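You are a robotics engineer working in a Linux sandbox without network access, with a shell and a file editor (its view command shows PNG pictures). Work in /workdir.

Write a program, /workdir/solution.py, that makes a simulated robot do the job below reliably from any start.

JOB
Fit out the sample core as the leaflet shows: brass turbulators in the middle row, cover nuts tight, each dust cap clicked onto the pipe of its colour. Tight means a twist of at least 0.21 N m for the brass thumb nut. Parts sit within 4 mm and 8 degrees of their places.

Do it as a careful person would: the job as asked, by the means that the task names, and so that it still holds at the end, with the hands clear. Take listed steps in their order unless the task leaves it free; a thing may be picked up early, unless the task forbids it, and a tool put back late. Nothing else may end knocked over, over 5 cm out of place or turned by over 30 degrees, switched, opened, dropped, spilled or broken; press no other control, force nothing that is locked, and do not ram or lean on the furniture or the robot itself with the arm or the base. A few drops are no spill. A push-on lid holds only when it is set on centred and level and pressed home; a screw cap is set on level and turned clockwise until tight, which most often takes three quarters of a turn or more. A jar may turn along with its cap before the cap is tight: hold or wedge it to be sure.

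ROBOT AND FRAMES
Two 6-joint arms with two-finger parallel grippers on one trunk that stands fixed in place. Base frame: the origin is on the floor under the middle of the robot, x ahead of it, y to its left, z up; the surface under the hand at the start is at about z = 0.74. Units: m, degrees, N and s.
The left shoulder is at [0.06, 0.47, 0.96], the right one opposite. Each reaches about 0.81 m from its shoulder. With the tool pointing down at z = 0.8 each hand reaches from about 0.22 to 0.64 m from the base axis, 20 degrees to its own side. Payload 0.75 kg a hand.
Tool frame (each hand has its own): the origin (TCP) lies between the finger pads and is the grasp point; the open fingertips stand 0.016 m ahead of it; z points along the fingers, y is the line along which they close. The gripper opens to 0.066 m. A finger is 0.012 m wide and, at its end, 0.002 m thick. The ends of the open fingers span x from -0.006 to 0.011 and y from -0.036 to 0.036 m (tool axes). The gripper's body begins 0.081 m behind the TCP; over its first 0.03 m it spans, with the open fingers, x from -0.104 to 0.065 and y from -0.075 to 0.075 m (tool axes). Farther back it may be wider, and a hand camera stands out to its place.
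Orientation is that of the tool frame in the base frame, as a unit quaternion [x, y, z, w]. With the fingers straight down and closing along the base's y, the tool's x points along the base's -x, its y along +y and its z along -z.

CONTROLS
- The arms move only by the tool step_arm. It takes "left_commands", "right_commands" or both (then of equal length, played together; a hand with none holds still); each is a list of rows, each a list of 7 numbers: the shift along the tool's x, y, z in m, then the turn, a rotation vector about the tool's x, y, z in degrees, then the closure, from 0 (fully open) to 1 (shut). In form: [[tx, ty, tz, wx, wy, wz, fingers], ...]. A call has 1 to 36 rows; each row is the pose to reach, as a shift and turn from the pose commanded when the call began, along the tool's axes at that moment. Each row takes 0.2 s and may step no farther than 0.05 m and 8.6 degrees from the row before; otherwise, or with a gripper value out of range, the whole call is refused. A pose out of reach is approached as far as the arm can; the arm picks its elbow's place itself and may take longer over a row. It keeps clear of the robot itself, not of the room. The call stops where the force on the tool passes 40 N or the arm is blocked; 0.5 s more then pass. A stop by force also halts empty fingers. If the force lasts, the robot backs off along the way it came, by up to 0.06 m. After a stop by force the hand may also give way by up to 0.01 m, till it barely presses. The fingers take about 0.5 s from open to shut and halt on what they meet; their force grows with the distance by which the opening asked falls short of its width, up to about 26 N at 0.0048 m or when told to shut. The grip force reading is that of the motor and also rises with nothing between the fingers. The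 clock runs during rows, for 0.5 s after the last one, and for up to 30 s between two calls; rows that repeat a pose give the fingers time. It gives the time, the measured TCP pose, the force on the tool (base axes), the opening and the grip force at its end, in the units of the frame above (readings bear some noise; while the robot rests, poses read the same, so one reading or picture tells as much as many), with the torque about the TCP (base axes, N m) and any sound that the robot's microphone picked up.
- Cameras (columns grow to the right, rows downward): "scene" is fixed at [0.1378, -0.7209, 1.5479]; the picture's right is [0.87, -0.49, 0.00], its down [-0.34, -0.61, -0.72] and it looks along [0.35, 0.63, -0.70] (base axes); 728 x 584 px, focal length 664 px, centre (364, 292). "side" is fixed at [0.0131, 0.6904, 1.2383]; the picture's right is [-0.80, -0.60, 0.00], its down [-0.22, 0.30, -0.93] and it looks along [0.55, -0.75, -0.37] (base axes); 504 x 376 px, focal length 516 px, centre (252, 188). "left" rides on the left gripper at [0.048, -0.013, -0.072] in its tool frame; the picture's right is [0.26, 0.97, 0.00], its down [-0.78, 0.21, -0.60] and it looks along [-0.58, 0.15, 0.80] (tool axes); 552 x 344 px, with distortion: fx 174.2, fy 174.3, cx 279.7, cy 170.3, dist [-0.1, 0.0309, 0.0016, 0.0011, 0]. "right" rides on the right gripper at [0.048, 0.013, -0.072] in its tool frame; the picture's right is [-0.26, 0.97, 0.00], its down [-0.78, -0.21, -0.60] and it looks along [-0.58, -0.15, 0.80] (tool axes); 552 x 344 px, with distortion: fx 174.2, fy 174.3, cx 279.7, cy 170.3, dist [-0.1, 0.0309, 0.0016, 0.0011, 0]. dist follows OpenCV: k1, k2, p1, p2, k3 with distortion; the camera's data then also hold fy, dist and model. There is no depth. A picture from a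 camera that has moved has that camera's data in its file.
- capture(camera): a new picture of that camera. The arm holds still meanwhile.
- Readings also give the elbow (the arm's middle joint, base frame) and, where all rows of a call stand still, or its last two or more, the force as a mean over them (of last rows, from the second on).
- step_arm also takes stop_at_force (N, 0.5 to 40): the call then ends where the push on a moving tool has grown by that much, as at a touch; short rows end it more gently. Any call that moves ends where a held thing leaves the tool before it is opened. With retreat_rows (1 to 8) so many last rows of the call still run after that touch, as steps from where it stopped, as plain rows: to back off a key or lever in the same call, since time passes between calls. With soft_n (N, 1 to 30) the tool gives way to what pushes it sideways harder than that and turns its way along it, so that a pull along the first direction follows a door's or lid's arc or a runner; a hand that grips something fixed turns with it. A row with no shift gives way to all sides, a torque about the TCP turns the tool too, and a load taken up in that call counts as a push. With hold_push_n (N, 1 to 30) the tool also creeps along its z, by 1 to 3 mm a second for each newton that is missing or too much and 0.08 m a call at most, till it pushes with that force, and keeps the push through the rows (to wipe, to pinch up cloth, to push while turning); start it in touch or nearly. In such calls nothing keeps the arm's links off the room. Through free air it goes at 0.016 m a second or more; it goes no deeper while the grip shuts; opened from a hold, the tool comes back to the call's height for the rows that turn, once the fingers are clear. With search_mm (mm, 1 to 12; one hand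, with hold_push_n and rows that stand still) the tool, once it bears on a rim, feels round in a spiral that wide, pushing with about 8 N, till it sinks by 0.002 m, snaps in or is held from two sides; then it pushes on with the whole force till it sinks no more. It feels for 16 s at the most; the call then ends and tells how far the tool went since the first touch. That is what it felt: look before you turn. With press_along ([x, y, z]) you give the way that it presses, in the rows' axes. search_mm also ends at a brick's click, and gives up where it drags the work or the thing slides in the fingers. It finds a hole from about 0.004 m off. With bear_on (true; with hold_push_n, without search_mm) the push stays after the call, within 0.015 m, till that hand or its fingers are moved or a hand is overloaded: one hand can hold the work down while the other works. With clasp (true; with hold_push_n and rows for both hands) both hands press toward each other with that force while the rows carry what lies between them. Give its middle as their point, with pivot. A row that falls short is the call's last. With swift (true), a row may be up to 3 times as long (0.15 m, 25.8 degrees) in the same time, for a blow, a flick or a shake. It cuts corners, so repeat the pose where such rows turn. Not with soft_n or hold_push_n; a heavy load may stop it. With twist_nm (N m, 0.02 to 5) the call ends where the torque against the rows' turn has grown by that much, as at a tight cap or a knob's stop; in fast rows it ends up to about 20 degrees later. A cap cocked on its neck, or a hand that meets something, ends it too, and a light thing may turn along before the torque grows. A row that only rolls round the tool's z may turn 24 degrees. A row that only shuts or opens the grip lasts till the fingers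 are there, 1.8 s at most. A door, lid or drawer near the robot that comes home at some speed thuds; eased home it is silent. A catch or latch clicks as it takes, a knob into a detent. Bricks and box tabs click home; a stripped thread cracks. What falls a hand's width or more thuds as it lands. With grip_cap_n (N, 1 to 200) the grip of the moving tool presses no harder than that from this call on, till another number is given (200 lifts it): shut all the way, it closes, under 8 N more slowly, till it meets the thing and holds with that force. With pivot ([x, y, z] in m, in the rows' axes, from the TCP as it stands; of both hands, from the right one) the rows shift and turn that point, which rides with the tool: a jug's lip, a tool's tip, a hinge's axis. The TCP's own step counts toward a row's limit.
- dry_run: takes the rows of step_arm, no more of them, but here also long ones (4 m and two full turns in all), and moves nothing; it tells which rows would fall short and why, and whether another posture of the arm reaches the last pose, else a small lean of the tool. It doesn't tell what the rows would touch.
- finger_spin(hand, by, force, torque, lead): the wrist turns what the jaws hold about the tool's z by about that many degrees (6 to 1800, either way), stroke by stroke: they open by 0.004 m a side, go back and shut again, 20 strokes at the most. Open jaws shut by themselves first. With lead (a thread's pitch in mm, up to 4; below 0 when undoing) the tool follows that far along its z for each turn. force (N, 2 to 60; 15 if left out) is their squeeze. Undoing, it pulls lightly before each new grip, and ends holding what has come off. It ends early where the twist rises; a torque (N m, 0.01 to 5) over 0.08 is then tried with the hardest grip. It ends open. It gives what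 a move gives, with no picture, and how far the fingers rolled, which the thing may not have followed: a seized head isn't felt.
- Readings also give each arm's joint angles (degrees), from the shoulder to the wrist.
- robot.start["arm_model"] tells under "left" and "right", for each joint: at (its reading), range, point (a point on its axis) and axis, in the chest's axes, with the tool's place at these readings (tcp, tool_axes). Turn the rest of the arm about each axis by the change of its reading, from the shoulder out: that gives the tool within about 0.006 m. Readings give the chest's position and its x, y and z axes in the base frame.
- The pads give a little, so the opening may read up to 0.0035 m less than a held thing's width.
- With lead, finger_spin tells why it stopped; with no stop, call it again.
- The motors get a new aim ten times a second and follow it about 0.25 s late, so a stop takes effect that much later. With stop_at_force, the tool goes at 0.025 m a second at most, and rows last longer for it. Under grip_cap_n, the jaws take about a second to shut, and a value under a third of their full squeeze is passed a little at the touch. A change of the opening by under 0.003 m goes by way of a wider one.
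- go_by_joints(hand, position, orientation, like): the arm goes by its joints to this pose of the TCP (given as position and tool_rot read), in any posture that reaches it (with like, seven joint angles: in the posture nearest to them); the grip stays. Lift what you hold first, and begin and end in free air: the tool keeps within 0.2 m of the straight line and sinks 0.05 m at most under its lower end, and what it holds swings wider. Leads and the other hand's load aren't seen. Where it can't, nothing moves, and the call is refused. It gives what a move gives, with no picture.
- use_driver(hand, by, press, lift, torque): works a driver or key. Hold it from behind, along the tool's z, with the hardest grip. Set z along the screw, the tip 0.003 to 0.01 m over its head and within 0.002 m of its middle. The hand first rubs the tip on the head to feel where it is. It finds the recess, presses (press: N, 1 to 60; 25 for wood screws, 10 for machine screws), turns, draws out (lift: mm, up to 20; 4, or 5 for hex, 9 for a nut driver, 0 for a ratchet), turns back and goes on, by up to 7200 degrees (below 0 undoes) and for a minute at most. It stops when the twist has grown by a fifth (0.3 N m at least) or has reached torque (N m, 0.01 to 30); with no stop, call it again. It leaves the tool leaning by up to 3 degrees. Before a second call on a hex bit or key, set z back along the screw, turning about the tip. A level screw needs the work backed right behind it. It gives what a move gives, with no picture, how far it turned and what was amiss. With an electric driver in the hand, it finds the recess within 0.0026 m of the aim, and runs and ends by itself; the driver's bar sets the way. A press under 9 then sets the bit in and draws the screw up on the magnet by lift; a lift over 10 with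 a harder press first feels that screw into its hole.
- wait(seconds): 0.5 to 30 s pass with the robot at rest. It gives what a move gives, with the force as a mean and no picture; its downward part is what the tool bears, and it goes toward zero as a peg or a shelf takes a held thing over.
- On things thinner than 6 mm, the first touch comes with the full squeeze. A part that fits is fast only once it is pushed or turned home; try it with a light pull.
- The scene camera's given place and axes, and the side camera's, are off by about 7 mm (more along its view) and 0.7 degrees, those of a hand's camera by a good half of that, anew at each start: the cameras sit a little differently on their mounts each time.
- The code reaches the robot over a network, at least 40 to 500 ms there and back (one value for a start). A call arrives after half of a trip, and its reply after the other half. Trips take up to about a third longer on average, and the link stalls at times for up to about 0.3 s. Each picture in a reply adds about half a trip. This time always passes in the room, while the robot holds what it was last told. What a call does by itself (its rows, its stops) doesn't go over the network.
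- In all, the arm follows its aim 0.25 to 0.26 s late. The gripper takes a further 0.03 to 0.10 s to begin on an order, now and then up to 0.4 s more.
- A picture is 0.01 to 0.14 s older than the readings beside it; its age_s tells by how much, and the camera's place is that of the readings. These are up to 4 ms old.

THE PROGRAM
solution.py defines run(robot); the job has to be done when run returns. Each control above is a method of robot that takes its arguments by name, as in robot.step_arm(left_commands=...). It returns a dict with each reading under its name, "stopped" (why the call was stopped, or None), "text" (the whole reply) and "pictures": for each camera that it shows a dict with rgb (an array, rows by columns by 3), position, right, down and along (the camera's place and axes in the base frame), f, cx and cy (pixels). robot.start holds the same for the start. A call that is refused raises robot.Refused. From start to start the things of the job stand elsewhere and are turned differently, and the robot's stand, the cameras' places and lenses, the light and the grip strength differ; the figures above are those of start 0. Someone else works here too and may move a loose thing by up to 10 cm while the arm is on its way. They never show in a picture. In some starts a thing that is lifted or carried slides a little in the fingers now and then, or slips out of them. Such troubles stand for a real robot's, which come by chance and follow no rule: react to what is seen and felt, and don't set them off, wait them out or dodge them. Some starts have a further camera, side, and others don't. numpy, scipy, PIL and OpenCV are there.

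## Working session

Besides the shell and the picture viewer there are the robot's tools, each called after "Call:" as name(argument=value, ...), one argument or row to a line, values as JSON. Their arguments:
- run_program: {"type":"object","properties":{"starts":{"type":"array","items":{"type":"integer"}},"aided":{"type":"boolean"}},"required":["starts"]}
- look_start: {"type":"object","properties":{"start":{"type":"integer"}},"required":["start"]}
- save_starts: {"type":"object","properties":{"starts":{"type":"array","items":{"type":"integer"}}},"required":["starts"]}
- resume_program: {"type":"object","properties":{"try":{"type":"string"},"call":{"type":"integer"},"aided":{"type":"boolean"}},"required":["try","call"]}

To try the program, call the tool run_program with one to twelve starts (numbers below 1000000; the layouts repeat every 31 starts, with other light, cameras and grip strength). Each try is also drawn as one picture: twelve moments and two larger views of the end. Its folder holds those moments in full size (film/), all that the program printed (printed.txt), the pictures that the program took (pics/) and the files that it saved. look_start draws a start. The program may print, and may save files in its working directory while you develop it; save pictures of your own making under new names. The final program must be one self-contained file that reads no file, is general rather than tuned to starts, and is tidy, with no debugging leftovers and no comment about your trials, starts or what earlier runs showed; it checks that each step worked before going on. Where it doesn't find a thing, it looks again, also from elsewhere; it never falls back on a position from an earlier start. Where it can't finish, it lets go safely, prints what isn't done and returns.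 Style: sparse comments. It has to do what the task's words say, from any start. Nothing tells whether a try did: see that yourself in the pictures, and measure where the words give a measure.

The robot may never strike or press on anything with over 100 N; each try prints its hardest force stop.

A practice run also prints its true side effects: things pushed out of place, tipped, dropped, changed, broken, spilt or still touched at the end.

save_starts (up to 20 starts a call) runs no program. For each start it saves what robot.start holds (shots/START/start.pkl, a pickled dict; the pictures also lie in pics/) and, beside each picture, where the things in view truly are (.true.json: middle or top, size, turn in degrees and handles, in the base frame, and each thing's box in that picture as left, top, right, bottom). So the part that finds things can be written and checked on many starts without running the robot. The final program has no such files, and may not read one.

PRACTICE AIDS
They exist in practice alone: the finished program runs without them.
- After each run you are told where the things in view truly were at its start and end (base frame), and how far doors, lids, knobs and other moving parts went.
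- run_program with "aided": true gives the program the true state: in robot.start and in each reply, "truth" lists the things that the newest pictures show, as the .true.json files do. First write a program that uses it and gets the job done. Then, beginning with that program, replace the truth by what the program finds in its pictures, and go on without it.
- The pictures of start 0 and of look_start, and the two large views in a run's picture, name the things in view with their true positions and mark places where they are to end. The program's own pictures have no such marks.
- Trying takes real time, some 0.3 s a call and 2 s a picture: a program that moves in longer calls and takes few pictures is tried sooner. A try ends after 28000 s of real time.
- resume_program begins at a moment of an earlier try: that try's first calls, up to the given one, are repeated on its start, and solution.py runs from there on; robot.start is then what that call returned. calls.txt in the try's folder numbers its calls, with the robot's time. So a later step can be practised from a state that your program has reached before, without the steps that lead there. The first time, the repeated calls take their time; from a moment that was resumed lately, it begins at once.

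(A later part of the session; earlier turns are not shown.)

Call:
run_program(
  starts=[212,213,214,215,216,217,218,219,220,221,222,223],
)

```text
start 212: the program ran to its end; ended at 1644 s after 848 calls; force stops 0; side effects: none; picture: runs/058_start212/film.png
truly, at the start (base frame, m): steel turbulator middle [0.492, 0.314, 0.786], turned -89.0 degrees; steel turbulator middle [0.506, 0.235, 0.786], turned -80.0 degrees; steel turbulator middle [0.538, 0.322, 0.786], turned -71.0 degrees; steel turbulator middle [0.545, 0.283, 0.786], turned -89.0 degrees; steel turbulator middle [0.59, 0.291, 0.786], turned -80.0 degrees; steel turbulator middle [0.597, 0.252, 0.786], turned -71.0 degrees; steel turbulator middle [0.628, 0.338, 0.786], turned -89.0 degrees; steel turbulator middle [0.635, 0.299, 0.786], turned -80.0 degrees; brass turbulator middle [0.499, 0.275, 0.786], turned -71.0 degrees; brass turbulator middle [0.552, 0.243, 0.786], turned -89.0 degrees; brass turbulator middle [0.583, 0.33, 0.786], turned -80.0 degrees; header gasket middle [0.451, -0.227, 0.757], turned -91.0 degrees; header cover middle [0.67, -0.24, 0.765], turned -112.0 degrees; brass thumb nut middle [0.424, 0.002, 0.747], turned -102.0 degrees; brass thumb nut middle [0.388, -0.085, 0.747], turned -60.0 degrees; red dust cap middle [0.372, -0.012, 0.748], turned -90.0 degrees
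truly, at the end (base frame, m): steel turbulator middle [0.566, -0.028, 0.788], turned -88.0 degrees; steel turbulator middle [0.566, 0.048, 0.788], turned -89.0 degrees; steel turbulator middle [0.567, 0.01, 0.788], turned -91.0 degrees; steel turbulator middle [0.503, 0.011, 0.788], turned -90.0 degrees; steel turbulator middle [0.503, -0.028, 0.788], turned -90.0 degrees; steel turbulator middle [0.567, 0.086, 0.788], turned -91.0 degrees; steel turbulator middle [0.504, 0.05, 0.788], turned -90.0 degrees; steel turbulator middle [0.503, 0.087, 0.788], turned -90.0 degrees; brass turbulator middle [0.535, -0.01, 0.788], turned -89.0 degrees; brass turbulator middle [0.534, 0.029, 0.788], turned -90.0 degrees; brass turbulator middle [0.535, 0.067, 0.788], turned -90.0 degrees; header gasket middle [0.535, 0.031, 0.813], turned -90.0 degrees; header cover middle [0.535, 0.03, 0.839], turned -91.0 degrees; brass thumb nut middle [0.535, -0.055, 0.847], turned -52.0 degrees; brass thumb nut middle [0.535, 0.115, 0.847], turned -96.0 degrees; red dust cap middle [0.535, 0.165, 0.811], turned -86.0 degrees
The core is fitted out.

start 213: the program ran to its end; ended at 1639 s after 807 calls; force stops 0; side effects: none; picture: runs/058_start213/film.png
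truly, at the start (base frame, m): steel turbulator middle [0.436, 0.192, 0.786], turned -69.0 degrees; steel turbulator middle [0.476, 0.123, 0.786], turned -60.0 degrees; steel turbulator middle [0.476, 0.215, 0.786], turned -51.0 degrees; steel turbulator middle [0.496, 0.18, 0.786], turned -69.0 degrees; steel turbulator middle [0.536, 0.203, 0.786], turned -60.0 degrees; steel turbulator middle [0.556, 0.168, 0.786], turned -51.0 degrees; steel turbulator middle [0.556, 0.261, 0.786], turned -69.0 degrees; steel turbulator middle [0.576, 0.226, 0.786], turned -60.0 degrees; brass turbulator middle [0.456, 0.157, 0.786], turned -51.0 degrees; brass turbulator middle [0.516, 0.145, 0.786], turned -69.0 degrees; brass turbulator middle [0.516, 0.238, 0.786], turned -60.0 degrees; header gasket middle [0.468, -0.342, 0.757], turned -92.0 degrees; header cover middle [0.637, -0.362, 0.765], turned -92.0 degrees; brass thumb nut middle [0.434, -0.096, 0.747], turned -55.0 degrees; brass thumb nut middle [0.381, -0.118, 0.747], turned -84.0 degrees; red dust cap middle [0.378, -0.068, 0.748], turned -114.0 degrees
truly, at the end (base frame, m): steel turbulator middle [0.566, -0.127, 0.788], turned 90.0 degrees; steel turbulator middle [0.503, -0.088, 0.788], turned -90.0 degrees; steel turbulator middle [0.566, -0.05, 0.788], turned -91.0 degrees; steel turbulator middle [0.566, -0.012, 0.788], turned -91.0 degrees; steel turbulator middle [0.502, -0.052, 0.788], turned -90.0 degrees; steel turbulator middle [0.502, -0.014, 0.788], turned -88.0 degrees; steel turbulator middle [0.566, -0.09, 0.788], turned -87.0 degrees; steel turbulator middle [0.503, -0.126, 0.788], turned -91.0 degrees; brass turbulator middle [0.534, -0.107, 0.788], turned -90.0 degrees; brass turbulator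 middle [0.535, -0.069, 0.788], turned -90.0 degrees; brass turbulator middle [0.535, -0.032, 0.788], turned -90.0 degrees; header gasket middle [0.535, -0.07, 0.813], turned -90.0 degrees; header cover middle [0.535, -0.069, 0.839], turned -91.0 degrees; brass thumb nut middle [0.535, 0.015, 0.847], turned -32.0 degrees; brass thumb nut middle [0.535, -0.155, 0.847], turned -56.0 degrees; red dust cap middle [0.535, 0.065, 0.811], turned -93.0 degrees
The core is fitted out.

start 214: the program ran to its end; ended at 2013 s after 843 calls; force stops 0; side effects: none; picture: runs/058_start214/film.png
truly, at the start (base frame, m): steel turbulator middle [0.405, 0.244, 0.786], turned -103.0 degrees; steel turbulator middle [0.399, 0.164, 0.786], turned -94.0 degrees; steel turbulator middle [0.451, 0.241, 0.786], turned -85.0 degrees; steel turbulator middle [0.448, 0.201, 0.786], turned -103.0 degrees; steel turbulator middle [0.493, 0.197, 0.786], turned -94.0 degrees; steel turbulator middle [0.49, 0.157, 0.786], turned -85.0 degrees; steel turbulator middle [0.542, 0.234, 0.786], turned -103.0 degrees; steel turbulator middle [0.539, 0.194, 0.786], turned -94.0 degrees; brass turbulator middle [0.402, 0.204, 0.786], turned -85.0 degrees; brass turbulator middle [0.445, 0.161, 0.786], turned -103.0 degrees; brass turbulator middle [0.496, 0.237, 0.786], turned -94.0 degrees; header gasket middle [0.513, -0.314, 0.757], turned -87.0 degrees; header cover middle [0.701, -0.341, 0.765], turned -106.0 degrees; brass thumb nut middle [0.322, -0.313, 0.747], turned -22.0 degrees; brass thumb nut middle [0.431, -0.103, 0.747], turned -80.0 degrees; red dust cap middle [0.348, -0.191, 0.748], turned -23.0 degrees
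truly, at the end (base frame, m): steel turbulator middle [0.567, -0.051, 0.788], turned -91.0 degrees; steel turbulator middle [0.502, -0.088, 0.788], turned -90.0 degrees; steel turbulator middle [0.566, -0.126, 0.788], turned 89.0 degrees; steel turbulator middle [0.568, -0.089, 0.788], turned -91.0 degrees; steel turbulator middle [0.503, -0.127, 0.788], turned -90.0 degrees; steel turbulator middle [0.502, -0.053, 0.788], turned -90.0 degrees; steel turbulator middle [0.566, -0.012, 0.788], turned -91.0 degrees; steel turbulator middle [0.502, -0.014, 0.788], turned -89.0 degrees; brass turbulator middle [0.535, -0.108, 0.788], turned -90.0 degrees; brass turbulator middle [0.533, -0.07, 0.788], turned -90.0 degrees; brass turbulator middle [0.535, -0.032, 0.788], turned -90.0 degrees; header gasket middle [0.535, -0.07, 0.813], turned -90.0 degrees; header cover middle [0.535, -0.07, 0.839], turned -90.0 degrees; brass thumb nut middle [0.535, 0.015, 0.847], turned -41.0 degrees; brass thumb nut middle [0.535, -0.155, 0.847], turned -27.0 degrees; red dust cap middle [0.535, 0.065, 0.811], turned -17.0 degrees
The core is fitted out.

start 215: the program ran to its end; ended at 1898 s after 827 calls; force stops 0; side effects: none; picture: runs/058_start215/film.png
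truly, at the start (base frame, m): steel turbulator middle [0.409, 0.318, 0.786], turned -112.0 degrees; steel turbulator middle [0.391, 0.24, 0.786], turned -103.0 degrees; steel turbulator middle [0.454, 0.308, 0.786], turned -94.0 degrees; steel turbulator middle [0.445, 0.269, 0.786], turned -112.0 degrees; steel turbulator middle [0.49, 0.259, 0.786], turned -103.0 degrees; steel turbulator middle [0.481, 0.22, 0.786], turned -94.0 degrees; steel turbulator middle [0.544, 0.287, 0.786], turned -112.0 degrees; steel turbulator middle [0.535, 0.248, 0.786], turned -103.0 degrees; brass turbulator middle [0.4, 0.279, 0.786], turned -94.0 degrees; brass turbulator middle [0.436, 0.23, 0.786], turned -112.0 degrees; brass turbulator middle [0.499, 0.298, 0.786], turned -103.0 degrees; header gasket middle [0.404, -0.251, 0.757], turned -88.0 degrees; header cover middle [0.644, -0.327, 0.765], turned -80.0 degrees; brass thumb nut middle [0.4, -0.002, 0.747], turned -100.0 degrees; brass thumb nut middle [0.457, -0.026, 0.747], turned 50.0 degrees; red dust cap middle [0.327, -0.044, 0.748], turned -95.0 degrees
truly, at the end (base frame, m): steel turbulator middle [0.567, -0.078, 0.788], turned -89.0 degrees; steel turbulator middle [0.567, 0.038, 0.788], turned -91.0 degrees; steel turbulator middle [0.565, -0.039, 0.788], turned -91.0 degrees; steel turbulator middle [0.566, -0.002, 0.788], turned -91.0 degrees; steel turbulator middle [0.501, -0.078, 0.788], turned -90.0 degrees; steel turbulator middle [0.502, -0.041, 0.788], turned -89.0 degrees; steel turbulator middle [0.502, 0.036, 0.788], turned -90.0 degrees; steel turbulator middle [0.503, -0.001, 0.788], turned -90.0 degrees; brass turbulator middle [0.534, -0.021, 0.788], turned -90.0 degrees; brass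 turbulator middle [0.535, -0.057, 0.788], turned -91.0 degrees; brass turbulator middle [0.533, 0.017, 0.788], turned -89.0 degrees; header gasket middle [0.535, -0.02, 0.813], turned -90.0 degrees; header cover middle [0.536, -0.02, 0.839], turned -90.0 degrees; brass thumb nut middle [0.535, -0.105, 0.847], turned -69.0 degrees; brass thumb nut middle [0.535, 0.065, 0.847], turned 71.0 degrees; red dust cap middle [0.535, 0.115, 0.811], turned -79.0 degrees
The core is fitted out.

start 216: the program ran to its end; ended at 2266 s after 908 calls; force stops 0; side effects: none; picture: runs/058_start216/film.png
truly, at the start (base frame, m): steel turbulator middle [0.406, 0.191, 0.786], turned -85.0 degrees; steel turbulator middle [0.426, 0.113, 0.786], turned -76.0 degrees; steel turbulator middle [0.45, 0.202, 0.786], turned -67.0 degrees; steel turbulator middle [0.46, 0.163, 0.786], turned -85.0 degrees; steel turbulator middle [0.505, 0.175, 0.786], turned -76.0 degrees; steel turbulator middle [0.515, 0.136, 0.786], turned -67.0 degrees; steel turbulator middle [0.539, 0.225, 0.786], turned -85.0 degrees; steel turbulator middle [0.549, 0.186, 0.786], turned -76.0 degrees; brass turbulator middle [0.416, 0.152, 0.786], turned -67.0 degrees; brass turbulator middle [0.47, 0.125, 0.786], turned -85.0 degrees; brass turbulator middle [0.495, 0.214, 0.786], turned -76.0 degrees; header gasket middle [0.542, -0.379, 0.757], turned -97.0 degrees; header cover middle [0.701, -0.37, 0.765], turned -85.0 degrees; brass thumb nut middle [0.474, -0.106, 0.747], turned -110.0 degrees; brass thumb nut middle [0.489, -0.24, 0.747], turned -76.0 degrees; red dust cap middle [0.464, -0.043, 0.748], turned -101.0 degrees
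truly, at the end (base frame, m): steel turbulator middle [0.617, -0.049, 0.788], turned -89.0 degrees; steel turbulator middle [0.553, -0.051, 0.788], turned -90.0 degrees; steel turbulator middle [0.616, -0.012, 0.788], turned -90.0 degrees; steel turbulator middle [0.553, -0.089, 0.788], turned -90.0 degrees; steel turbulator middle [0.552, -0.014, 0.788], turned -91.0 degrees; steel turbulator middle [0.617, -0.089, 0.788], turned 91.0 degrees; brass turbulator middle [0.584, -0.108, 0.788], turned 90.0 degrees; brass turbulator middle [0.585, -0.03, 0.788], turned -90.0 degrees; brass turbulator middle [0.584, -0.07, 0.788], turned -90.0 degrees; header gasket middle [0.586, -0.07, 0.813], turned -90.0 degrees; header cover middle [0.586, -0.069, 0.839], turned -90.0 degrees; brass thumb nut middle [0.585, -0.155, 0.847], turned -43.0 degrees; brass thumb nut middle [0.585, 0.015, 0.847], turned -12.0 degrees; red dust cap middle [0.585, 0.065, 0.811], turned -97.0 degrees; blue dust cap middle [0.585, -0.205, 0.811], turned -132.0 degrees; gasket rest middle [0.542, -0.379, 0.748], turned -97.0 degrees
The core is fitted out.

start 217: the program ran to its end; ended at 1749 s after 850 calls; force stops 0; side effects: none; picture: runs/058_start217/film.png
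truly, at the start (base frame, m): steel turbulator middle [0.429, 0.25, 0.786], turned -86.0 degrees; steel turbulator middle [0.447, 0.172, 0.786], turned -77.0 degrees; steel turbulator middle [0.473, 0.261, 0.786], turned -68.0 degrees; steel turbulator middle [0.483, 0.222, 0.786], turned -86.0 degrees; steel turbulator middle [0.527, 0.232, 0.786], turned -77.0 degrees; steel turbulator middle [0.537, 0.194, 0.786], turned -68.0 degrees; steel turbulator middle [0.563, 0.282, 0.786], turned -86.0 degrees; steel turbulator middle [0.572, 0.243, 0.786], turned -77.0 degrees; brass turbulator middle [0.438, 0.211, 0.786], turned -68.0 degrees; brass turbulator middle [0.492, 0.183, 0.786], turned -86.0 degrees; brass turbulator middle [0.518, 0.271, 0.786], turned -77.0 degrees; header gasket middle [0.502, -0.328, 0.757], turned -75.0 degrees; header cover middle [0.675, -0.349, 0.765], turned -96.0 degrees; brass thumb nut middle [0.377, -0.04, 0.747], turned -120.0 degrees; brass thumb nut middle [0.282, -0.318, 0.747], turned -72.0 degrees; red dust cap middle [0.322, -0.043, 0.748], turned -20.0 degrees
truly, at the end (base frame, m): steel turbulator middle [0.566, -0.051, 0.788], turned -90.0 degrees; steel turbulator middle [0.568, -0.088, 0.788], turned -90.0 degrees; steel turbulator middle [0.566, -0.012, 0.788], turned -91.0 degrees; steel turbulator middle [0.502, -0.052, 0.788], turned -90.0 degrees; steel turbulator middle [0.501, -0.014, 0.788], turned -90.0 degrees; steel turbulator middle [0.567, -0.127, 0.788], turned 89.0 degrees; steel turbulator middle [0.503, -0.126, 0.788], turned -90.0 degrees; brass turbulator middle [0.535, -0.071, 0.788], turned -90.0 degrees; brass turbulator middle [0.535, -0.031, 0.788], turned -90.0 degrees; brass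 turbulator middle [0.534, -0.107, 0.788], turned -90.0 degrees; header gasket middle [0.535, -0.07, 0.813], turned -90.0 degrees; header cover middle [0.535, -0.069, 0.839], turned -90.0 degrees; brass thumb nut middle [0.535, -0.155, 0.847], turned -59.0 degrees; brass thumb nut middle [0.535, 0.015, 0.847], turned -136.0 degrees; red dust cap middle [0.535, 0.065, 0.811], turned 3.0 degrees; blue dust cap middle [0.535, -0.205, 0.811], turned -50.0 degrees
Trying again: the right hand missed a part
The core is fitted out.

start 218: the program ran to its end; ended at 112 s after 63 calls; force stops 0; side effects: none; picture: runs/058_start218/film.png
truly, at the start (base frame, m): steel turbulator middle [0.524, 0.37, 0.786], turned -126.0 degrees; steel turbulator middle [0.488, 0.299, 0.786], turned -117.0 degrees; steel turbulator middle [0.565, 0.349, 0.786], turned -108.0 degrees; steel turbulator middle [0.547, 0.314, 0.786], turned -126.0 degrees; steel turbulator middle [0.588, 0.293, 0.786], turned -117.0 degrees; steel turbulator middle [0.569, 0.257, 0.786], turned -108.0 degrees; steel turbulator middle [0.647, 0.307, 0.786], turned -126.0 degrees; steel turbulator middle [0.629, 0.272, 0.786], turned -117.0 degrees; brass turbulator middle [0.506, 0.335, 0.786], turned -108.0 degrees; brass turbulator middle [0.528, 0.278, 0.786], turned -126.0 degrees; brass turbulator middle [0.606, 0.328, 0.786], turned -117.0 degrees; header gasket middle [0.491, -0.239, 0.757], turned -97.0 degrees; header cover middle [0.691, -0.302, 0.765], turned -101.0 degrees; brass thumb nut middle [0.435, 0.08, 0.747], turned -119.0 degrees; brass thumb nut middle [0.474, 0.023, 0.747], turned -140.0 degrees; red dust cap middle [0.388, -0.009, 0.748], turned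 -151.0 degrees
truly, at the end (base frame, m): steel turbulator middle [0.524, 0.37, 0.786], turned -126.0 degrees; steel turbulator middle [0.488, 0.299, 0.786], turned -117.0 degrees; steel turbulator middle [0.565, 0.349, 0.786], turned -108.0 degrees; steel turbulator middle [0.547, 0.314, 0.786], turned -126.0 degrees; steel turbulator middle [0.588, 0.293, 0.786], turned -117.0 degrees; steel turbulator middle [0.569, 0.257, 0.786], turned -108.0 degrees; steel turbulator middle [0.647, 0.307, 0.786], turned -126.0 degrees; steel turbulator middle [0.629, 0.272, 0.786], turned -117.0 degrees; brass turbulator middle [0.506, 0.335, 0.786], turned -108.0 degrees; brass turbulator middle [0.528, 0.278, 0.786], turned -126.0 degrees; brass turbulator middle [0.606, 0.328, 0.786], turned -117.0 degrees; header gasket middle [0.491, -0.239, 0.757], turned -97.0 degrees; header cover middle [0.691, -0.302, 0.765], turned -101.0 degrees; brass thumb nut middle [0.435, 0.08, 0.747], turned -119.0 degrees; brass thumb nut middle [0.474, 0.023, 0.747], turned -140.0 degrees; red dust cap middle [0.388, -0.009, 0.748], turned -151.0 degrees
Trying again: not all turbulators are in sight
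Trying again: not all turbulators are in sight
turbulators: not all turbulators are in sight
Not done: turbulators, gasket, cover, right thumb nut, left thumb nut, red cap, blue cap

start 219: the program ran to its end; ended at 94 s after 63 calls; force stops 0; side effects: none; picture: runs/058_start219/film.png
truly, at the start (base frame, m): steel turbulator middle [0.369, 0.243, 0.786], turned -122.0 degrees; steel turbulator middle [0.338, 0.169, 0.786], turned -113.0 degrees; steel turbulator middle [0.411, 0.226, 0.786], turned -104.0 degrees; steel turbulator middle [0.396, 0.189, 0.786], turned -122.0 degrees; steel turbulator middle [0.438, 0.171, 0.786], turned -113.0 degrees; steel turbulator middle [0.423, 0.134, 0.786], turned -104.0 degrees; steel turbulator middle [0.496, 0.19, 0.786], turned -122.0 degrees; steel turbulator middle [0.481, 0.153, 0.786], turned -113.0 degrees; brass turbulator middle [0.353, 0.206, 0.786], turned -104.0 degrees; brass turbulator middle [0.38, 0.152, 0.786], turned -122.0 degrees; brass turbulator middle [0.454, 0.208, 0.786], turned -113.0 degrees; header gasket middle [0.44, -0.384, 0.757], turned -103.0 degrees; header cover middle [0.645, -0.34, 0.765], turned -80.0 degrees; brass thumb nut middle [0.37, -0.039, 0.747], turned -110.0 degrees; brass thumb nut middle [0.407, -0.144, 0.747], turned -46.0 degrees; red dust cap middle [0.396, 0.021, 0.748], turned -54.0 degrees
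truly, at the end (base frame, m): steel turbulator middle [0.369, 0.243, 0.786], turned -122.0 degrees; steel turbulator middle [0.338, 0.169, 0.786], turned -113.0 degrees; steel turbulator middle [0.411, 0.226, 0.786], turned -104.0 degrees; steel turbulator middle [0.396, 0.189, 0.786], turned -122.0 degrees; steel turbulator middle [0.438, 0.171, 0.786], turned -113.0 degrees; steel turbulator middle [0.423, 0.134, 0.786], turned -104.0 degrees; steel turbulator middle [0.496, 0.19, 0.786], turned -122.0 degrees; steel turbulator middle [0.481, 0.153, 0.786], turned -113.0 degrees; brass turbulator middle [0.353, 0.206, 0.786], turned -104.0 degrees; brass turbulator middle [0.38, 0.152, 0.786], turned -122.0 degrees; brass turbulator middle [0.454, 0.208, 0.786], turned -113.0 degrees; header gasket middle [0.44, -0.384, 0.757], turned -103.0 degrees; header cover middle [0.645, -0.34, 0.765], turned -80.0 degrees; brass thumb nut middle [0.37, -0.039, 0.747], turned -110.0 degrees; brass thumb nut middle [0.407, -0.144, 0.747], turned -46.0 degrees; red dust cap middle [0.396, 0.021, 0.748], turned -54.0 degrees
Trying again: not all turbulators are in sight
Trying again: not all turbulators are in sight
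turbulators: not all turbulators are in sight
Not done: turbulators, gasket, cover, right thumb nut, left thumb nut, red cap, blue cap

start 220: the program ran to its end; ended at 2004 s after 833 calls; force stops 1, the hardest at 40 N; side effects: none; picture: runs/058_start220/film.png
truly, at the start (base frame, m): steel turbulator middle [0.481, 0.258, 0.786], turned -104.0 degrees; steel turbulator middle [0.474, 0.178, 0.786], turned -95.0 degrees; steel turbulator middle [0.527, 0.254, 0.786], turned -86.0 degrees; steel turbulator middle [0.523, 0.214, 0.786], turned -104.0 degrees; steel turbulator middle [0.569, 0.21, 0.786], turned -95.0 degrees; steel turbulator middle [0.566, 0.17, 0.786], turned -86.0 degrees; steel turbulator middle [0.618, 0.246, 0.786], turned -104.0 degrees; steel turbulator middle [0.615, 0.207, 0.786], turned -95.0 degrees; brass turbulator middle [0.478, 0.218, 0.786], turned -86.0 degrees; brass turbulator middle [0.52, 0.174, 0.786], turned -104.0 degrees; brass turbulator middle [0.573, 0.25, 0.786], turned -95.0 degrees; header gasket middle [0.462, -0.296, 0.757], turned -81.0 degrees; header cover middle [0.667, -0.319, 0.765], turned -80.0 degrees; brass thumb nut middle [0.363, -0.038, 0.747], turned 89.0 degrees; brass thumb nut middle [0.421, -0.107, 0.747], turned -120.0 degrees; red dust cap middle [0.406, -0.015, 0.748], turned -82.0 degrees
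truly, at the end (base frame, m): steel turbulator middle [0.568, -0.075, 0.788], turned -89.0 degrees; steel turbulator middle [0.567, 0.039, 0.788], turned -87.0 degrees; steel turbulator middle [0.567, -0.037, 0.788], turned -89.0 degrees; steel turbulator middle [0.567, -0.002, 0.788], turned -88.0 degrees; steel turbulator middle [0.502, -0.078, 0.788], turned -88.0 degrees; steel turbulator middle [0.503, -0.04, 0.788], turned -89.0 degrees; steel turbulator middle [0.502, 0.0, 0.788], turned -89.0 degrees; steel turbulator middle [0.502, 0.036, 0.788], turned -90.0 degrees; brass turbulator middle [0.536, -0.056, 0.788], turned -89.0 degrees; brass turbulator middle [0.535, -0.022, 0.788], turned -90.0 degrees; brass turbulator middle [0.533, 0.017, 0.788], turned -90.0 degrees; header gasket middle [0.535, -0.019, 0.813], turned -90.0 degrees; header cover middle [0.535, -0.02, 0.839], turned -90.0 degrees; brass thumb nut middle [0.535, -0.105, 0.847], turned 109.0 degrees; brass thumb nut middle [0.535, 0.065, 0.847], turned -72.0 degrees; red dust cap middle [0.535, 0.115, 0.811], turned -64.0 degrees
Trying again: a part slipped from the right hand
The core is fitted out.

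start 221: the program ran to its end; ended at 1824 s after 860 calls; force stops 0; side effects: none; picture: runs/058_start221/film.png
truly, at the start (base frame, m): steel turbulator middle [0.46, 0.24, 0.786], turned -81.0 degrees; steel turbulator middle [0.484, 0.164, 0.786], turned -72.0 degrees; steel turbulator middle [0.504, 0.254, 0.786], turned -63.0 degrees; steel turbulator middle [0.516, 0.216, 0.786], turned -81.0 degrees; steel turbulator middle [0.56, 0.23, 0.786], turned -72.0 degrees; steel turbulator middle [0.572, 0.192, 0.786], turned -63.0 degrees; steel turbulator middle [0.592, 0.282, 0.786], turned -81.0 degrees; steel turbulator middle [0.604, 0.244, 0.786], turned -72.0 degrees; brass turbulator middle [0.472, 0.202, 0.786], turned -63.0 degrees; brass turbulator middle [0.528, 0.178, 0.786], turned -81.0 degrees; brass turbulator middle [0.548, 0.268, 0.786], turned -72.0 degrees; header gasket middle [0.58, -0.245, 0.757], turned -90.0 degrees; header cover middle [0.73, -0.25, 0.765], turned 88.0 degrees; brass thumb nut middle [0.517, 0.02, 0.747], turned -64.0 degrees; brass thumb nut middle [0.346, -0.127, 0.747], turned -67.0 degrees; red dust cap middle [0.516, -0.051, 0.748], turned -87.0 degrees
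truly, at the end (base frame, m): steel turbulator middle [0.666, 0.086, 0.788], turned -54.0 degrees; steel turbulator middle [0.602, 0.048, 0.788], turned -89.0 degrees; steel turbulator middle [0.667, 0.05, 0.788], turned -57.0 degrees; steel turbulator middle [0.603, 0.01, 0.788], turned -91.0 degrees; steel turbulator middle [0.603, -0.026, 0.788], turned -93.0 degrees; steel turbulator middle [0.604, 0.087, 0.788], turned -90.0 degrees; steel turbulator middle [0.667, -0.027, 0.788], turned 51.0 degrees; steel turbulator middle [0.667, 0.012, 0.788], turned -51.0 degrees; brass turbulator middle [0.634, -0.008, 0.788], turned -89.0 degrees; brass turbulator middle [0.635, 0.068, 0.788], turned -90.0 degrees; brass turbulator middle [0.635, 0.029, 0.788], turned -89.0 degrees; header gasket middle [0.636, 0.03, 0.813], turned -90.0 degrees; header cover middle [0.636, 0.03, 0.839], turned 90.0 degrees; brass thumb nut middle [0.635, 0.115, 0.847], turned -59.0 degrees; brass thumb nut middle [0.635, -0.055, 0.847], turned -71.0 degrees; red dust cap middle [0.635, 0.165, 0.811], turned -106.0 degrees
Not done: turning 4 of the turbulators' tabs along their rows

start 222: the program ran to its end; ended at 1578 s after 793 calls; force stops 0; side effects: none; picture: runs/058_start222/film.png
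truly, at the start (base frame, m): steel turbulator middle [0.421, 0.255, 0.786], turned -67.0 degrees; steel turbulator middle [0.463, 0.187, 0.786], turned -58.0 degrees; steel turbulator middle [0.46, 0.279, 0.786], turned -49.0 degrees; steel turbulator middle [0.481, 0.245, 0.786], turned -67.0 degrees; steel turbulator middle [0.521, 0.269, 0.786], turned -58.0 degrees; steel turbulator middle [0.542, 0.235, 0.786], turned -49.0 degrees; steel turbulator middle [0.539, 0.327, 0.786], turned -67.0 degrees; steel turbulator middle [0.56, 0.293, 0.786], turned -58.0 degrees; brass turbulator middle [0.442, 0.221, 0.786], turned -49.0 degrees; brass turbulator middle [0.502, 0.211, 0.786], turned -67.0 degrees; brass turbulator middle [0.5, 0.303, 0.786], turned -58.0 degrees; header gasket middle [0.478, -0.307, 0.757], turned -99.0 degrees; header cover middle [0.662, -0.316, 0.765], turned -88.0 degrees; brass thumb nut middle [0.402, 0.011, 0.747], turned -110.0 degrees; brass thumb nut middle [0.421, -0.127, 0.747], turned -87.0 degrees; red dust cap middle [0.28, -0.001, 0.748], turned 56.0 degrees
truly, at the end (base frame, m): steel turbulator middle [0.502, -0.078, 0.788], turned -90.0 degrees; steel turbulator middle [0.566, -0.038, 0.788], turned -92.0 degrees; header gasket middle [0.534, -0.02, 0.813], turned -90.0 degrees; header cover middle [0.534, -0.021, 0.839], turned -90.0 degrees; brass thumb nut middle [0.535, -0.105, 0.847], turned -86.0 degrees; brass thumb nut middle [0.535, 0.065, 0.847], turned -30.0 degrees; red dust cap middle [0.535, 0.115, 0.811], turned 90.0 degrees; blue dust cap middle [0.535, -0.155, 0.811], turned -117.0 degrees; turbulator stand middle [0.497, 0.263, 0.775], turned -58.0 degrees; gasket rest middle [0.478, -0.307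, 0.748], turned -99.0 degrees
The core is fitted out.

start 223: the program ran to its end; ended at 2084 s after 839 calls; force stops 0; side effects: none; picture: runs/058_start223/film.png
truly, at the start (base frame, m): steel turbulator middle [0.447, 0.228, 0.786], turned -71.0 degrees; steel turbulator middle [0.485, 0.158, 0.786], turned -62.0 degrees; steel turbulator middle [0.488, 0.25, 0.786], turned -53.0 degrees; steel turbulator middle [0.506, 0.215, 0.786], turned -71.0 degrees; steel turbulator middle [0.547, 0.237, 0.786], turned -62.0 degrees; steel turbulator middle [0.566, 0.201, 0.786], turned -53.0 degrees; steel turbulator middle [0.569, 0.294, 0.786], turned -71.0 degrees; steel turbulator middle [0.587, 0.258, 0.786], turned -62.0 degrees; brass turbulator middle [0.466, 0.193, 0.786], turned -53.0 degrees; brass turbulator middle [0.525, 0.18, 0.786], turned -71.0 degrees; brass turbulator middle [0.528, 0.272, 0.786], turned -62.0 degrees; header gasket middle [0.48, -0.363, 0.757], turned -92.0 degrees; header cover middle [0.632, -0.323, 0.765], turned -89.0 degrees; brass thumb nut middle [0.261, -0.18, 0.747], turned -85.0 degrees; brass thumb nut middle [0.387, -0.047, 0.747], turned -104.0 degrees; red dust cap middle [0.337, -0.161, 0.748], turned 36.0 degrees
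truly, at the end (base frame, m): steel turbulator middle [0.567, -0.127, 0.788], turned 88.0 degrees; steel turbulator middle [0.504, -0.087, 0.788], turned -90.0 degrees; steel turbulator middle [0.568, -0.049, 0.788], turned -90.0 degrees; steel turbulator middle [0.566, -0.012, 0.788], turned -91.0 degrees; steel turbulator middle [0.502, -0.052, 0.788], turned -90.0 degrees; steel turbulator middle [0.502, -0.014, 0.788], turned -89.0 degrees; steel turbulator middle [0.568, -0.087, 0.788], turned -90.0 degrees; steel turbulator middle [0.504, -0.126, 0.788], turned -90.0 degrees; brass turbulator middle [0.536, -0.108, 0.788], turned -90.0 degrees; brass turbulator middle [0.536, -0.069, 0.788], turned -91.0 degrees; brass turbulator middle [0.536, -0.032, 0.788], turned -90.0 degrees; header gasket middle [0.535, -0.07, 0.813], turned -90.0 degrees; header cover middle [0.535, -0.07, 0.839], turned -90.0 degrees; brass thumb nut middle [0.535, 0.015, 0.847], turned 4.0 degrees; brass thumb nut middle [0.535, -0.155, 0.847], turned -75.0 degrees; red dust cap middle [0.535, 0.065, 0.811], turned 77.0 degrees
Trying again: the blue cap is not as it was seen
The core is fitted out.
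```

```bash
cd /workdir; grep -n "read_rack" -r src; sed -n '/def read_rack/,/^    def [a-z_]*(/p' src/f_turb.py; ls runs/058_start218/pics | tail -8; ls runs/058_start219/pics | tail -8; cat runs/058_start218/printed.txt | tail; cat t102.py; cat clean.sh
```

```text
src/f_turb.py:48:    def read_rack(self):
src/f_turb.py:263:        self.bench.persist(self.read_rack)
    def read_rack(self):
        view, rack = self.bench.find_rack(), self.bench.rack
        self.slots = [Hole(put(rack, slot), yaw=yaw_of(rack) - 90 * DEG) for slot in SLOTS]
        wood = tone(view, put(rack, [(x, y, 0) for x in np.linspace(-0.085, 0.085, 12) for y in (-0.063, 0.063)]))
        face = np.array([(0, y, z) for y in np.linspace(-8, 8, 5) for z in (7, 9, 11)]) * MM
        for hole, slot in zip(self.slots, SLOTS):
            seen = tone(view, put(rack, slot + face))
            if seen is not None:
                light, yellow = (seen - wood)[[LIGHT, YELLOW]]
                hole.metal = "brass" if yellow > 0.17 else "steel" if max(abs(light), -2 * yellow) > 0.2 else None
        metals = [slot.metal for slot in self.slots]
        if metals.count("brass") < len(MIDDLE_ROW) or metals.count("steel") < len(BACK_ROW + FRONT_ROW):
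            raise Trouble("not all turbulators are in sight")

    def blocks(self, near, but=None):
066_left.json
066_left.png
068_left.json
068_left.png
073_left.json
073_left.png
076_left.json
076_left.png
064_left.json
064_left.png
066_left.json
066_left.png
071_left.json
071_left.png
074_left.json
074_left.png
Trying again: not all turbulators are in sight
Trying again: not all turbulators are in sight
turbulators: not all turbulators are in sight
Not done: turbulators, gasket, cover, right thumb nut, left thumb nut, red cap, blue cap
import sys,json,glob,pickle,cv2,numpy as np
from solution import *
np.set_printoptions(precision=1,suppress=True,linewidth=200)
S=sys.argv[1];D=f'runs/{S}/pics/';st=pickle.load(open('shots/207/start.pkl','rb'))
def pic(n):
    j=json.load(open(D+n+'.json'));j['rgb']=cv2.imread(D+n+'.png')[...,::-1];return j
names=sorted(f.split('/')[-1][:-4] for f in glob.glob(D+'*.png') if not f.split('/')[-1].startswith('000'))
print(names[:24])
arms={}
for side in('left','right'):
    a=Arm.__new__(Arm);a.side=side;a.sign=1 if side=='left' else -1;a.opening=OPEN;a.heard=''
    a.chain=Chain(st['arm_model'][side],np.round(st['chest position'],2));a.offset=np.zeros(6)
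    read=frame(st[side+'_position'],Rotation.from_quat(st[side+'_tool_rot']).as_matrix())
    a.q=a.chain.inverse(read,np.radians(st[side+'_joint angles'])[a.chain.used])
    a.mount=a.mount_read=inv(read)@View(st['pictures'][side]).read;arms[side]=a
class Rb:
    def capture(s,camera):return dict(text='',pictures={camera:pic(s.n)})
rb=Rb()
for a in arms.values():a.robot=rb
B=Bench.__new__(Bench);B.left,B.right=B.arms=[arms['left'],arms['right']];B.survey=Survey(B.arms)
def look(n):
    rb.n=n;a=arms[n.split('_')[1]];a.q=a.chain.posture(View(pic(n)).read@inv(a.mount_read));return a.look()
todo=iter(names[2:]);B.regard=lambda *a:look(next(todo))
for a in B.arms[::-1]:B.calibrate(a)
print('core',B.core[:3,3]*1e3,yaw_of(B.core)/DEG)
B.covered=True;B.rack=None;B.standing=[];B.lying=[];B.call_on=lambda a:None
for n,k in (a.split(':') for a in sys.argv[2:]):
    a=arms[n.split('_')[1]];a.opening=.0416
    c=hand_cloud(OPEN,a.sign)[0];a.hull=c[ConvexHull(c).vertices];a.weight=0
    N=Nut(B,THUMB_NUT,STUDS[int(k)]+STUD*Z);N.turner=a;N.turned=2.0
    v=look(n);a.travel=lambda *x:None;a.look=lambda v=v:v
    import solution;rf=solution.refine
    def spy(*x,**k):f=rf(*x,**k);print('   ',f.count,round(f.share,2),end='');return f
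    solution.refine=spy;r=N.on_stud();solution.refine=rf;del a.look
    print(' ',n,r,(N.top-put(B.core,N.post))*1e3,'dist %.2f'%norm(v.pose[:3,3]-N.top))
#!/bin/bash
cd /workdir; cat src/[a-y]_*.py | grep -v "self\.dbg(" > solution.py; python -c "import ast;ast.parse(open('solution.py').read())"
```

```bash
cd /workdir; cat src/f_turb.py | head -150; cat src/i_run.py
```

```text
# ---------------------------------------------------------------- turbulators

TIP_GAP, BITE = 3.5 * MM, 6 * MM
DROPS = np.array([1, 7, 13, 21, 30]) * MM
LEANS = [float(lean) for lean in np.arange(6, 67, 3) * DEG]


class Hole:
    """A hole of the rack or the core, and the turbulator that hangs in it."""

    def __init__(self, p, metal=None, yaw=0.0):
        self.p, self.metal, self.yaw = p, metal, yaw

    def block(self):
        return block(flat(self.p, self.yaw), (HALF_TAB - 2 * MM, 0), TAB, 3 * MM)


@functools.cache
def tab_grip(lean):
    """The tool's pose on a tab that lies along x, in the frame of its hole."""
    R = leaning(0, lean)
    P = hand_cloud(0.0, 1)[0]
    low = (P[P[:, 2] > 0] @ R.T)[:, 2].min()
    return frame(-(R @ PINCH) * (X + Y) + (TIP_GAP - low) * Z, R)


@functools.cache
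def row_grip(sign, lean, cant):
    """The tool's pose on a tab that lies along y, with the pads canted about its top edge to reach farther."""
    R = rot(-Y * cant) @ leaning(-sign * TURN / 4, lean)
    return frame(np.array([np.tan(cant) * BITE / 2, -sign * 2 * MM, TAB - BITE]) - R @ (6 * MM, 0, 15.4 * MM), R)


def straddle(skew):
    """The opening that clears a tab which lies askew between the fingers."""
    return 14 * MM + 18 * MM * np.tan(abs(skew))


class Turbulators:
    def __init__(self, bench):
        self.bench = bench
        self.slots = []
        self.tubes = [Hole(put(bench.core, tube)) for tube in TUBES]
        self.along = yaw_of(bench.core) + 90 * DEG

    def read_rack(self):
        view, rack = self.bench.find_rack(), self.bench.rack
        self.slots = [Hole(put(rack, slot), yaw=yaw_of(rack) - 90 * DEG) for slot in SLOTS]
        wood = tone(view, put(rack, [(x, y, 0) for x in np.linspace(-0.085, 0.085, 12) for y in (-0.063, 0.063)]))
        face = np.array([(0, y, z) for y in np.linspace(-8, 8, 5) for z in (7, 9, 11)]) * MM
        for hole, slot in zip(self.slots, SLOTS):
            seen = tone(view, put(rack, slot + face))
            if seen is not None:
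                light, yellow = (seen - wood)[[LIGHT, YELLOW]]
                hole.metal = "brass" if yellow > 0.17 else "steel" if max(abs(light), -2 * yellow) > 0.2 else None
        metals = [slot.metal for slot in self.slots]
        if metals.count("brass") < len(MIDDLE_ROW) or metals.count("steel") < len(BACK_ROW + FRONT_ROW):
            raise Trouble("not all turbulators are in sight")

    def blocks(self, near, but=None):
        return self.bench.fixed_blocks() + [hole.block() for hole in self.slots + self.tubes
                                            if hole.metal and hole is not but and norm(hole.p - near) < 0.19]

    def plan(self, arm, source, target, along=None):
        """Cost, lean and the two azimuths for moving a turbulator; its tab may be wanted along a heading."""
        def skew(azimuth):
            return wrap(azimuth - source.yaw, np.pi)

        def pick_cost(azimuth):
            return (skew(azimuth) / (22 * DEG)) ** 2 if abs(skew(azimuth)) < 42 * DEG else np.inf

        def place_cost(azimuth):
            off = wrap(azimuth - (self.along if along is None else along), np.pi) / DEG
            return (off / 80) ** 2 + (off / 46) ** 4 if along is None else (off / 35) ** 2

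        plans = []
        around_source, around_target = self.blocks(source.p), self.blocks(target.p, source)
        for lean in LEANS[3:]:
            grip = tab_grip(lean)
            second, place = min((arm.face(target.p + drop * Z, grip, around_target, lambda _: 8 * MM,
                                          lambda a: place_cost(a) + drop / 0.01, 0.11 - drop) for drop in DROPS[2::2]),
                                key=lambda option: option[0])
            if second < np.inf:
                first, pick = arm.face(source.p, grip, around_source, lambda a: straddle(skew(a)), pick_cost, 0.11)
                plans.append((first + second + (lean / (50 * DEG)) ** 2, lean, pick, place))
        return min(plans, key=lambda plan: plan[0], default=(np.inf,))

    def pick(self, arm, hole, lean, azimuth):
        """Draws a turbulator from its hole and gives its pose in the tool's frame."""
        goal = flat(hole.p, azimuth) @ tab_grip(lean)
        arm.travel(shifted(goal, 0.024 * Z), self.bench.floor, straddle(wrap(azimuth - hole.yaw, np.pi)))
        arm.settle(put(inv(goal), hole.p), hole.p, np.array([17, 11, 4, 0]) * MM, 0.8 * MM, 2)
        held = arm.take(flat(hole.p, azimuth), [-BLADE * Z], MM)
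        hole.yaw = azimuth
        arm.creep((BLADE + 0.012) * Z, pace=0.012, hold=0)
        return frame(held[:3, 3] * (X + Z), rot(Y * np.arctan2(held[0, 2], held[2, 2])))

    def in_hand(self, arm, held, doubt):
        """Where the blade hangs now; None if the hand is empty."""
        view = arm.look()
        for sigma in (doubt, 3 * doubt):
            T, clear = match(view, blade_model, inv(arm.mount) @ held @ frame(-3 * MM * Z),
                             np.array([1.2 * sigma, 0.4, 4, 0.3, sigma, 0.5]) * sigmas(MM, DEG), 0.7 * MM, int(300 * sigma))
            if clear > 0.56:
                return arm.mount @ T

    def insert(self, arm, hole, held, azimuth):
        """Lowers the held turbulator into a hole as far as there is room for the hand, and lets go."""
        def at(height):
            return flat(hole.p + height * Z, azimuth) @ inv(held)

        blocks = self.blocks(hole.p)
        drop = min(DROPS[::-1], key=lambda h: arm.strain(at(h)) + arm.crowding(at(h), 8 * MM, blocks) + h / 0.01)
        arm.travel(at(BLADE + 0.018), self.bench.floor)
        for attempt in range(4):
            seen = self.in_hand(arm, held, 1 + 2 * min(attempt, 1))
            held = held if seen is None else seen
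            tip = put(held, -BLADE * Z)
            if tilt_of(arm.tool @ held) > 3 * DEG:
                arm.travel(at(BLADE + 0.018), SHEET + 0.01)
            arm.settle(tip, hole.p, np.array([10, 5]) * MM, 1.0 * MM, 2)
            for depth in np.linspace(12 * MM, BLADE - drop, 3):
                arm.creep(hole.p - depth * Z - put(arm.tool, tip), pace=0.008)
                sunk = hole.p[2] - put(arm.tool, tip)[2]
                if arm.stopped or sunk < depth - 6 * MM:
                    break
            if sunk > 24 * MM:
                return arm.let_go(8 * MM, 0.03)
            arm.go(shifted(arm.tool, (sunk + 0.018) * Z), pace=0.012)
        raise Trouble("a turbulator does not go in")

    def shows_tab(self, view, hole, around=12):
        """Whether a picture shows a tab in a hole; notes how it is turned."""
        yaws = hole.yaw + np.arange(-around, around + 1, 24) * DEG
        T, clear = max((match(view, tab_model, inv(view.pose) @ flat(hole.p, yaw),
                              np.array([1, 1, 0.5, 0.5, 0.5, 8]) * sigmas(MM, DEG), 0.8 * MM, 100) for yaw in yaws),
                       key=lambda found: found[1])
        if clear > 0.6:
            hole.yaw = yaw_of(view.pose @ T)
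        return clear > 0.6

    def filled(self, hole):
        """Looks for a tab in a hole, from several sides if need be."""
        arms = self.bench.arms if hole in self.tubes else [self.bench.left]
        return any(self.shows_tab(self.bench.regard(arm, hole.p, 0.15, swing * DEG), hole, 84)
                   for arm in arms for swing in (0, -25, 25))

    def move(self, arm, source, target, along=None):


# ---------------------------------------------------------------- the job

def run(robot):
    bench = Bench(robot)

    def calibrate():
        for arm in bench.arms[::-1]:
            bench.persist(lambda: bench.calibrate(arm))

    stages = [
        [("finding the core", calibrate)],
        [("turbulators", lambda: Turbulators(bench).fit())],
        [("gasket", lambda: bench.persist(Gasket(bench).fit))],
        [("cover", lambda: bench.persist(Cover(bench).fit))],
        [(side + " thumb nut", lambda stud=stud: bench.persist(Nut(bench, THUMB_NUT, stud + STUD * Z).fit))
         for side, stud in zip(("right", "left"), STUDS[::-1])],
        [(kind.name, lambda kind=kind: bench.persist(Cap(bench, kind).fit)) for kind in (RED_CAP, BLUE_CAP)]]
    undone = []
    for stage in stages:
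        if undone:
            undone += [name for name, _ in stage]
            continue
        for name, step in stage:
            try:
                step()
            except (Trouble, robot.Refused) as trouble:
                print("%s: %s" % (name, trouble))
                undone.append(name)
    with contextlib.suppress(Trouble, robot.Refused):
        bench.park(bench.busy)
    if bench.askew:
        undone.append("turning %d of the turbulators' tabs along their rows" % bench.askew)
    print("Not done: " + ", ".join(undone) if undone else "The core is fitted out.")
```

```bash
cd /workdir; ls runs/058_start218/pics | grep png | tr '\n' ' '; echo; ls runs/058_start219/pics | grep png| tr '\n' ' '; echo; sed -n '/def find_rack/,/^    def [a-z_]*(/p;/def face_rack/,/^    def [a-z_]*(/p;/def persist/,/^    def [a-z_]*(/p' src/*.py; sed -n '/^def tone/,/^def /p' src/*.py; sed -n 235,300p src/f_turb.py; grep -n "SLOTS" src/*.py
```

```text
000_left.png 000_right.png 000_scene.png 000_side.png 002_left.png 006_right.png 011_right.png 013_right.png 016_right.png 018_right.png 021_right.png 023_right.png 026_right.png 028_right.png 031_right.png 035_left.png 038_left.png 040_left.png 043_left.png 045_left.png 048_left.png 051_left.png 053_left.png 056_left.png 058_left.png 061_left.png 066_left.png 068_left.png 073_left.png 076_left.png 
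000_left.png 000_right.png 000_scene.png 000_side.png 002_left.png 005_right.png 011_right.png 013_right.png 016_right.png 018_right.png 021_right.png 023_right.png 026_right.png 028_right.png 031_right.png 035_left.png 037_left.png 039_left.png 042_left.png 044_left.png 047_left.png 049_left.png 052_left.png 054_left.png 057_left.png 059_left.png 064_left.png 066_left.png 071_left.png 074_left.png 
    def persist(self, step, patience=12):
        """Does a step, and begins it anew after a mishap; a part that only got away is worth more tries."""
        while True:
            try:
                return step()
            except (Trouble, self.robot.Refused) as trouble:
                self.free_hand()
                patience -= 1 if isinstance(trouble, Slipped) else 4
                if patience <= 0:
                    raise Trouble(trouble) from trouble
                print("Trying again:", trouble)

    def regard(self, arm, point, distance, swing=0.0, lean=30 * DEG, roll=0.0):
    def find_rack(self):
        arm, guess = self.left, np.array([0.49, 0.24, SHEET])
        for shift, distance in ((0, 0.26), (0.07 * Y, 0.3), (-0.07 * X, 0.3), (0.07 * X, 0.34)):
            view = self.regard(arm, guess + shift, distance, 10 * DEG, 28 * DEG)
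            places = scan(view, rack_model, guess, (0.17, 0.18), np.arange(-56, 57, 4) * DEG, keep=3)
            fits = [refine(view, rack_model, inv(view.pose) @ T, sigmas(4 * MM, 2 * DEG) * (1, 1, 0.3, 0.1, 0.1, 1))
                    for T in places]
            fit = max(fits, key=lambda f: f.count)
            if fit.count > 130 and fit.share > 0.6:
                self.rack = levelled(view.pose @ fit.T)
                view = self.face_rack()
                if view:
                    return view
        raise Trouble("the rack is not in sight")

    def face_rack(self):
    def face_rack(self):
        """Looks at the tabs' faces, and makes sure of the rack's place."""
        swing = np.clip(yaw_of(self.rack) - self.left.bearing(self.rack[:3, 3]), -35 * DEG, 35 * DEG)
        view = self.regard(self.left, self.rack[:3, 3], 0.21, swing, 38 * DEG)
        fit = refine(view, rack_model, inv(view.pose) @ self.rack, sigmas(2 * MM, DEG) * (1, 1, 1, 0.1, 0.1, 1))
        if fit.count > 160 and fit.share > 0.62:
            self.rack = levelled(view.pose @ fit.T)
            return view


# ---------------------------------------------------------------- turbulators

TIP_GAP, BITE = 3.5 * MM, 6 * MM
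DROPS = np.array([1, 7, 13, 21, 30]) * MM
LEANS = [float(lean) for lean in np.arange(6, 67, 3) * DEG]


class Hole:
    """A hole of the rack or the core, and the turbulator that hangs in it."""

    def __init__(self, p, metal=None, yaw=0.0):
def tone(view, P):
    uv = view.project(put(inv(view.pose), P))
    seen = view.sees(uv, 1)
    return np.median(logs(view.sample(uv[seen][None]))[0] @ HUES.T, 0) if seen.mean() > 0.4 else None


def spots(view, hue, centre, half, keep=8):
                return True
            opening = 9 * MM + 24 * MM * abs(np.sin(off))
            plan = pinches < 3 and self.plan_pinch(hole, opening)
            if not plan:
                if pinches < 2 and abs(off) > 46 * DEG and self.rehang(hole):
                    continue
                return abs(off) < 7 * DEG
            arm, cant, goal = plan
            self.bench.call_on(arm)
            arm.travel(shifted(goal, 0.024 * Z), self.bench.floor, opening)
            arm.dock(goal, [PINCH], np.array([16, 8, 3, 0]) * MM, 0.7 * MM, 2)
            self.dbg(arm, goal, cant)
            arm.grip(BITE * np.sin(cant) - 0.5 * MM, rows=4)
            self.dbg(arm, goal, cant)
            arm.let_go(0.012, 0.028)
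            hole.yaw = self.along

    def fill(self, row, metal):
        for tube in row:
            for leg in self.route(tube, row, metal):
                self.move(*leg)
            if not self.bench.persist(functools.partial(self.square, tube)):
                self.bench.askew += 1
        view = self.bench.regard(self.bench.left, np.mean([tube.p for tube in row], 0), 0.16)
        if not all(self.shows_tab(view, tube) or self.filled(tube) for tube in row):
            raise Trouble("a tube is seen to be empty")

    def fit(self):
        self.bench.persist(self.read_rack)
        for row, metal in ((self.tubes[:4], "steel"), (self.tubes[4:7], "brass"), (self.tubes[7:], "steel")):
            self.fill(row, metal)
        self.bench.standing += [tube.block() for tube in self.tubes]
src/c_parts.py:23:SLOTS = [np.array([0.046 * i, 0.040 * j, 0]) for i in (-1.5, -0.5, 0.5, 1.5) for j in (-1, 0, 1)]
src/c_parts.py:34:    for slot in SLOTS:
src/f_turb.py:50:        self.slots = [Hole(put(rack, slot), yaw=yaw_of(rack) - 90 * DEG) for slot in SLOTS]
src/f_turb.py:53:        for hole, slot in zip(self.slots, SLOTS):
```

```bash
cd /workdir; python -c "
import cv2,numpy as np
a=cv2.imread('runs/058_start218/pics/076_left.png');b=cv2.imread('runs/058_start219/pics/074_left.png')
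cv2.imwrite('/tmp/r.png',cv2.resize(np.vstack([a,b]),None,fx=2,fy=2,interpolation=cv2.INTER_CUBIC))"
```

```text
(no output)
```

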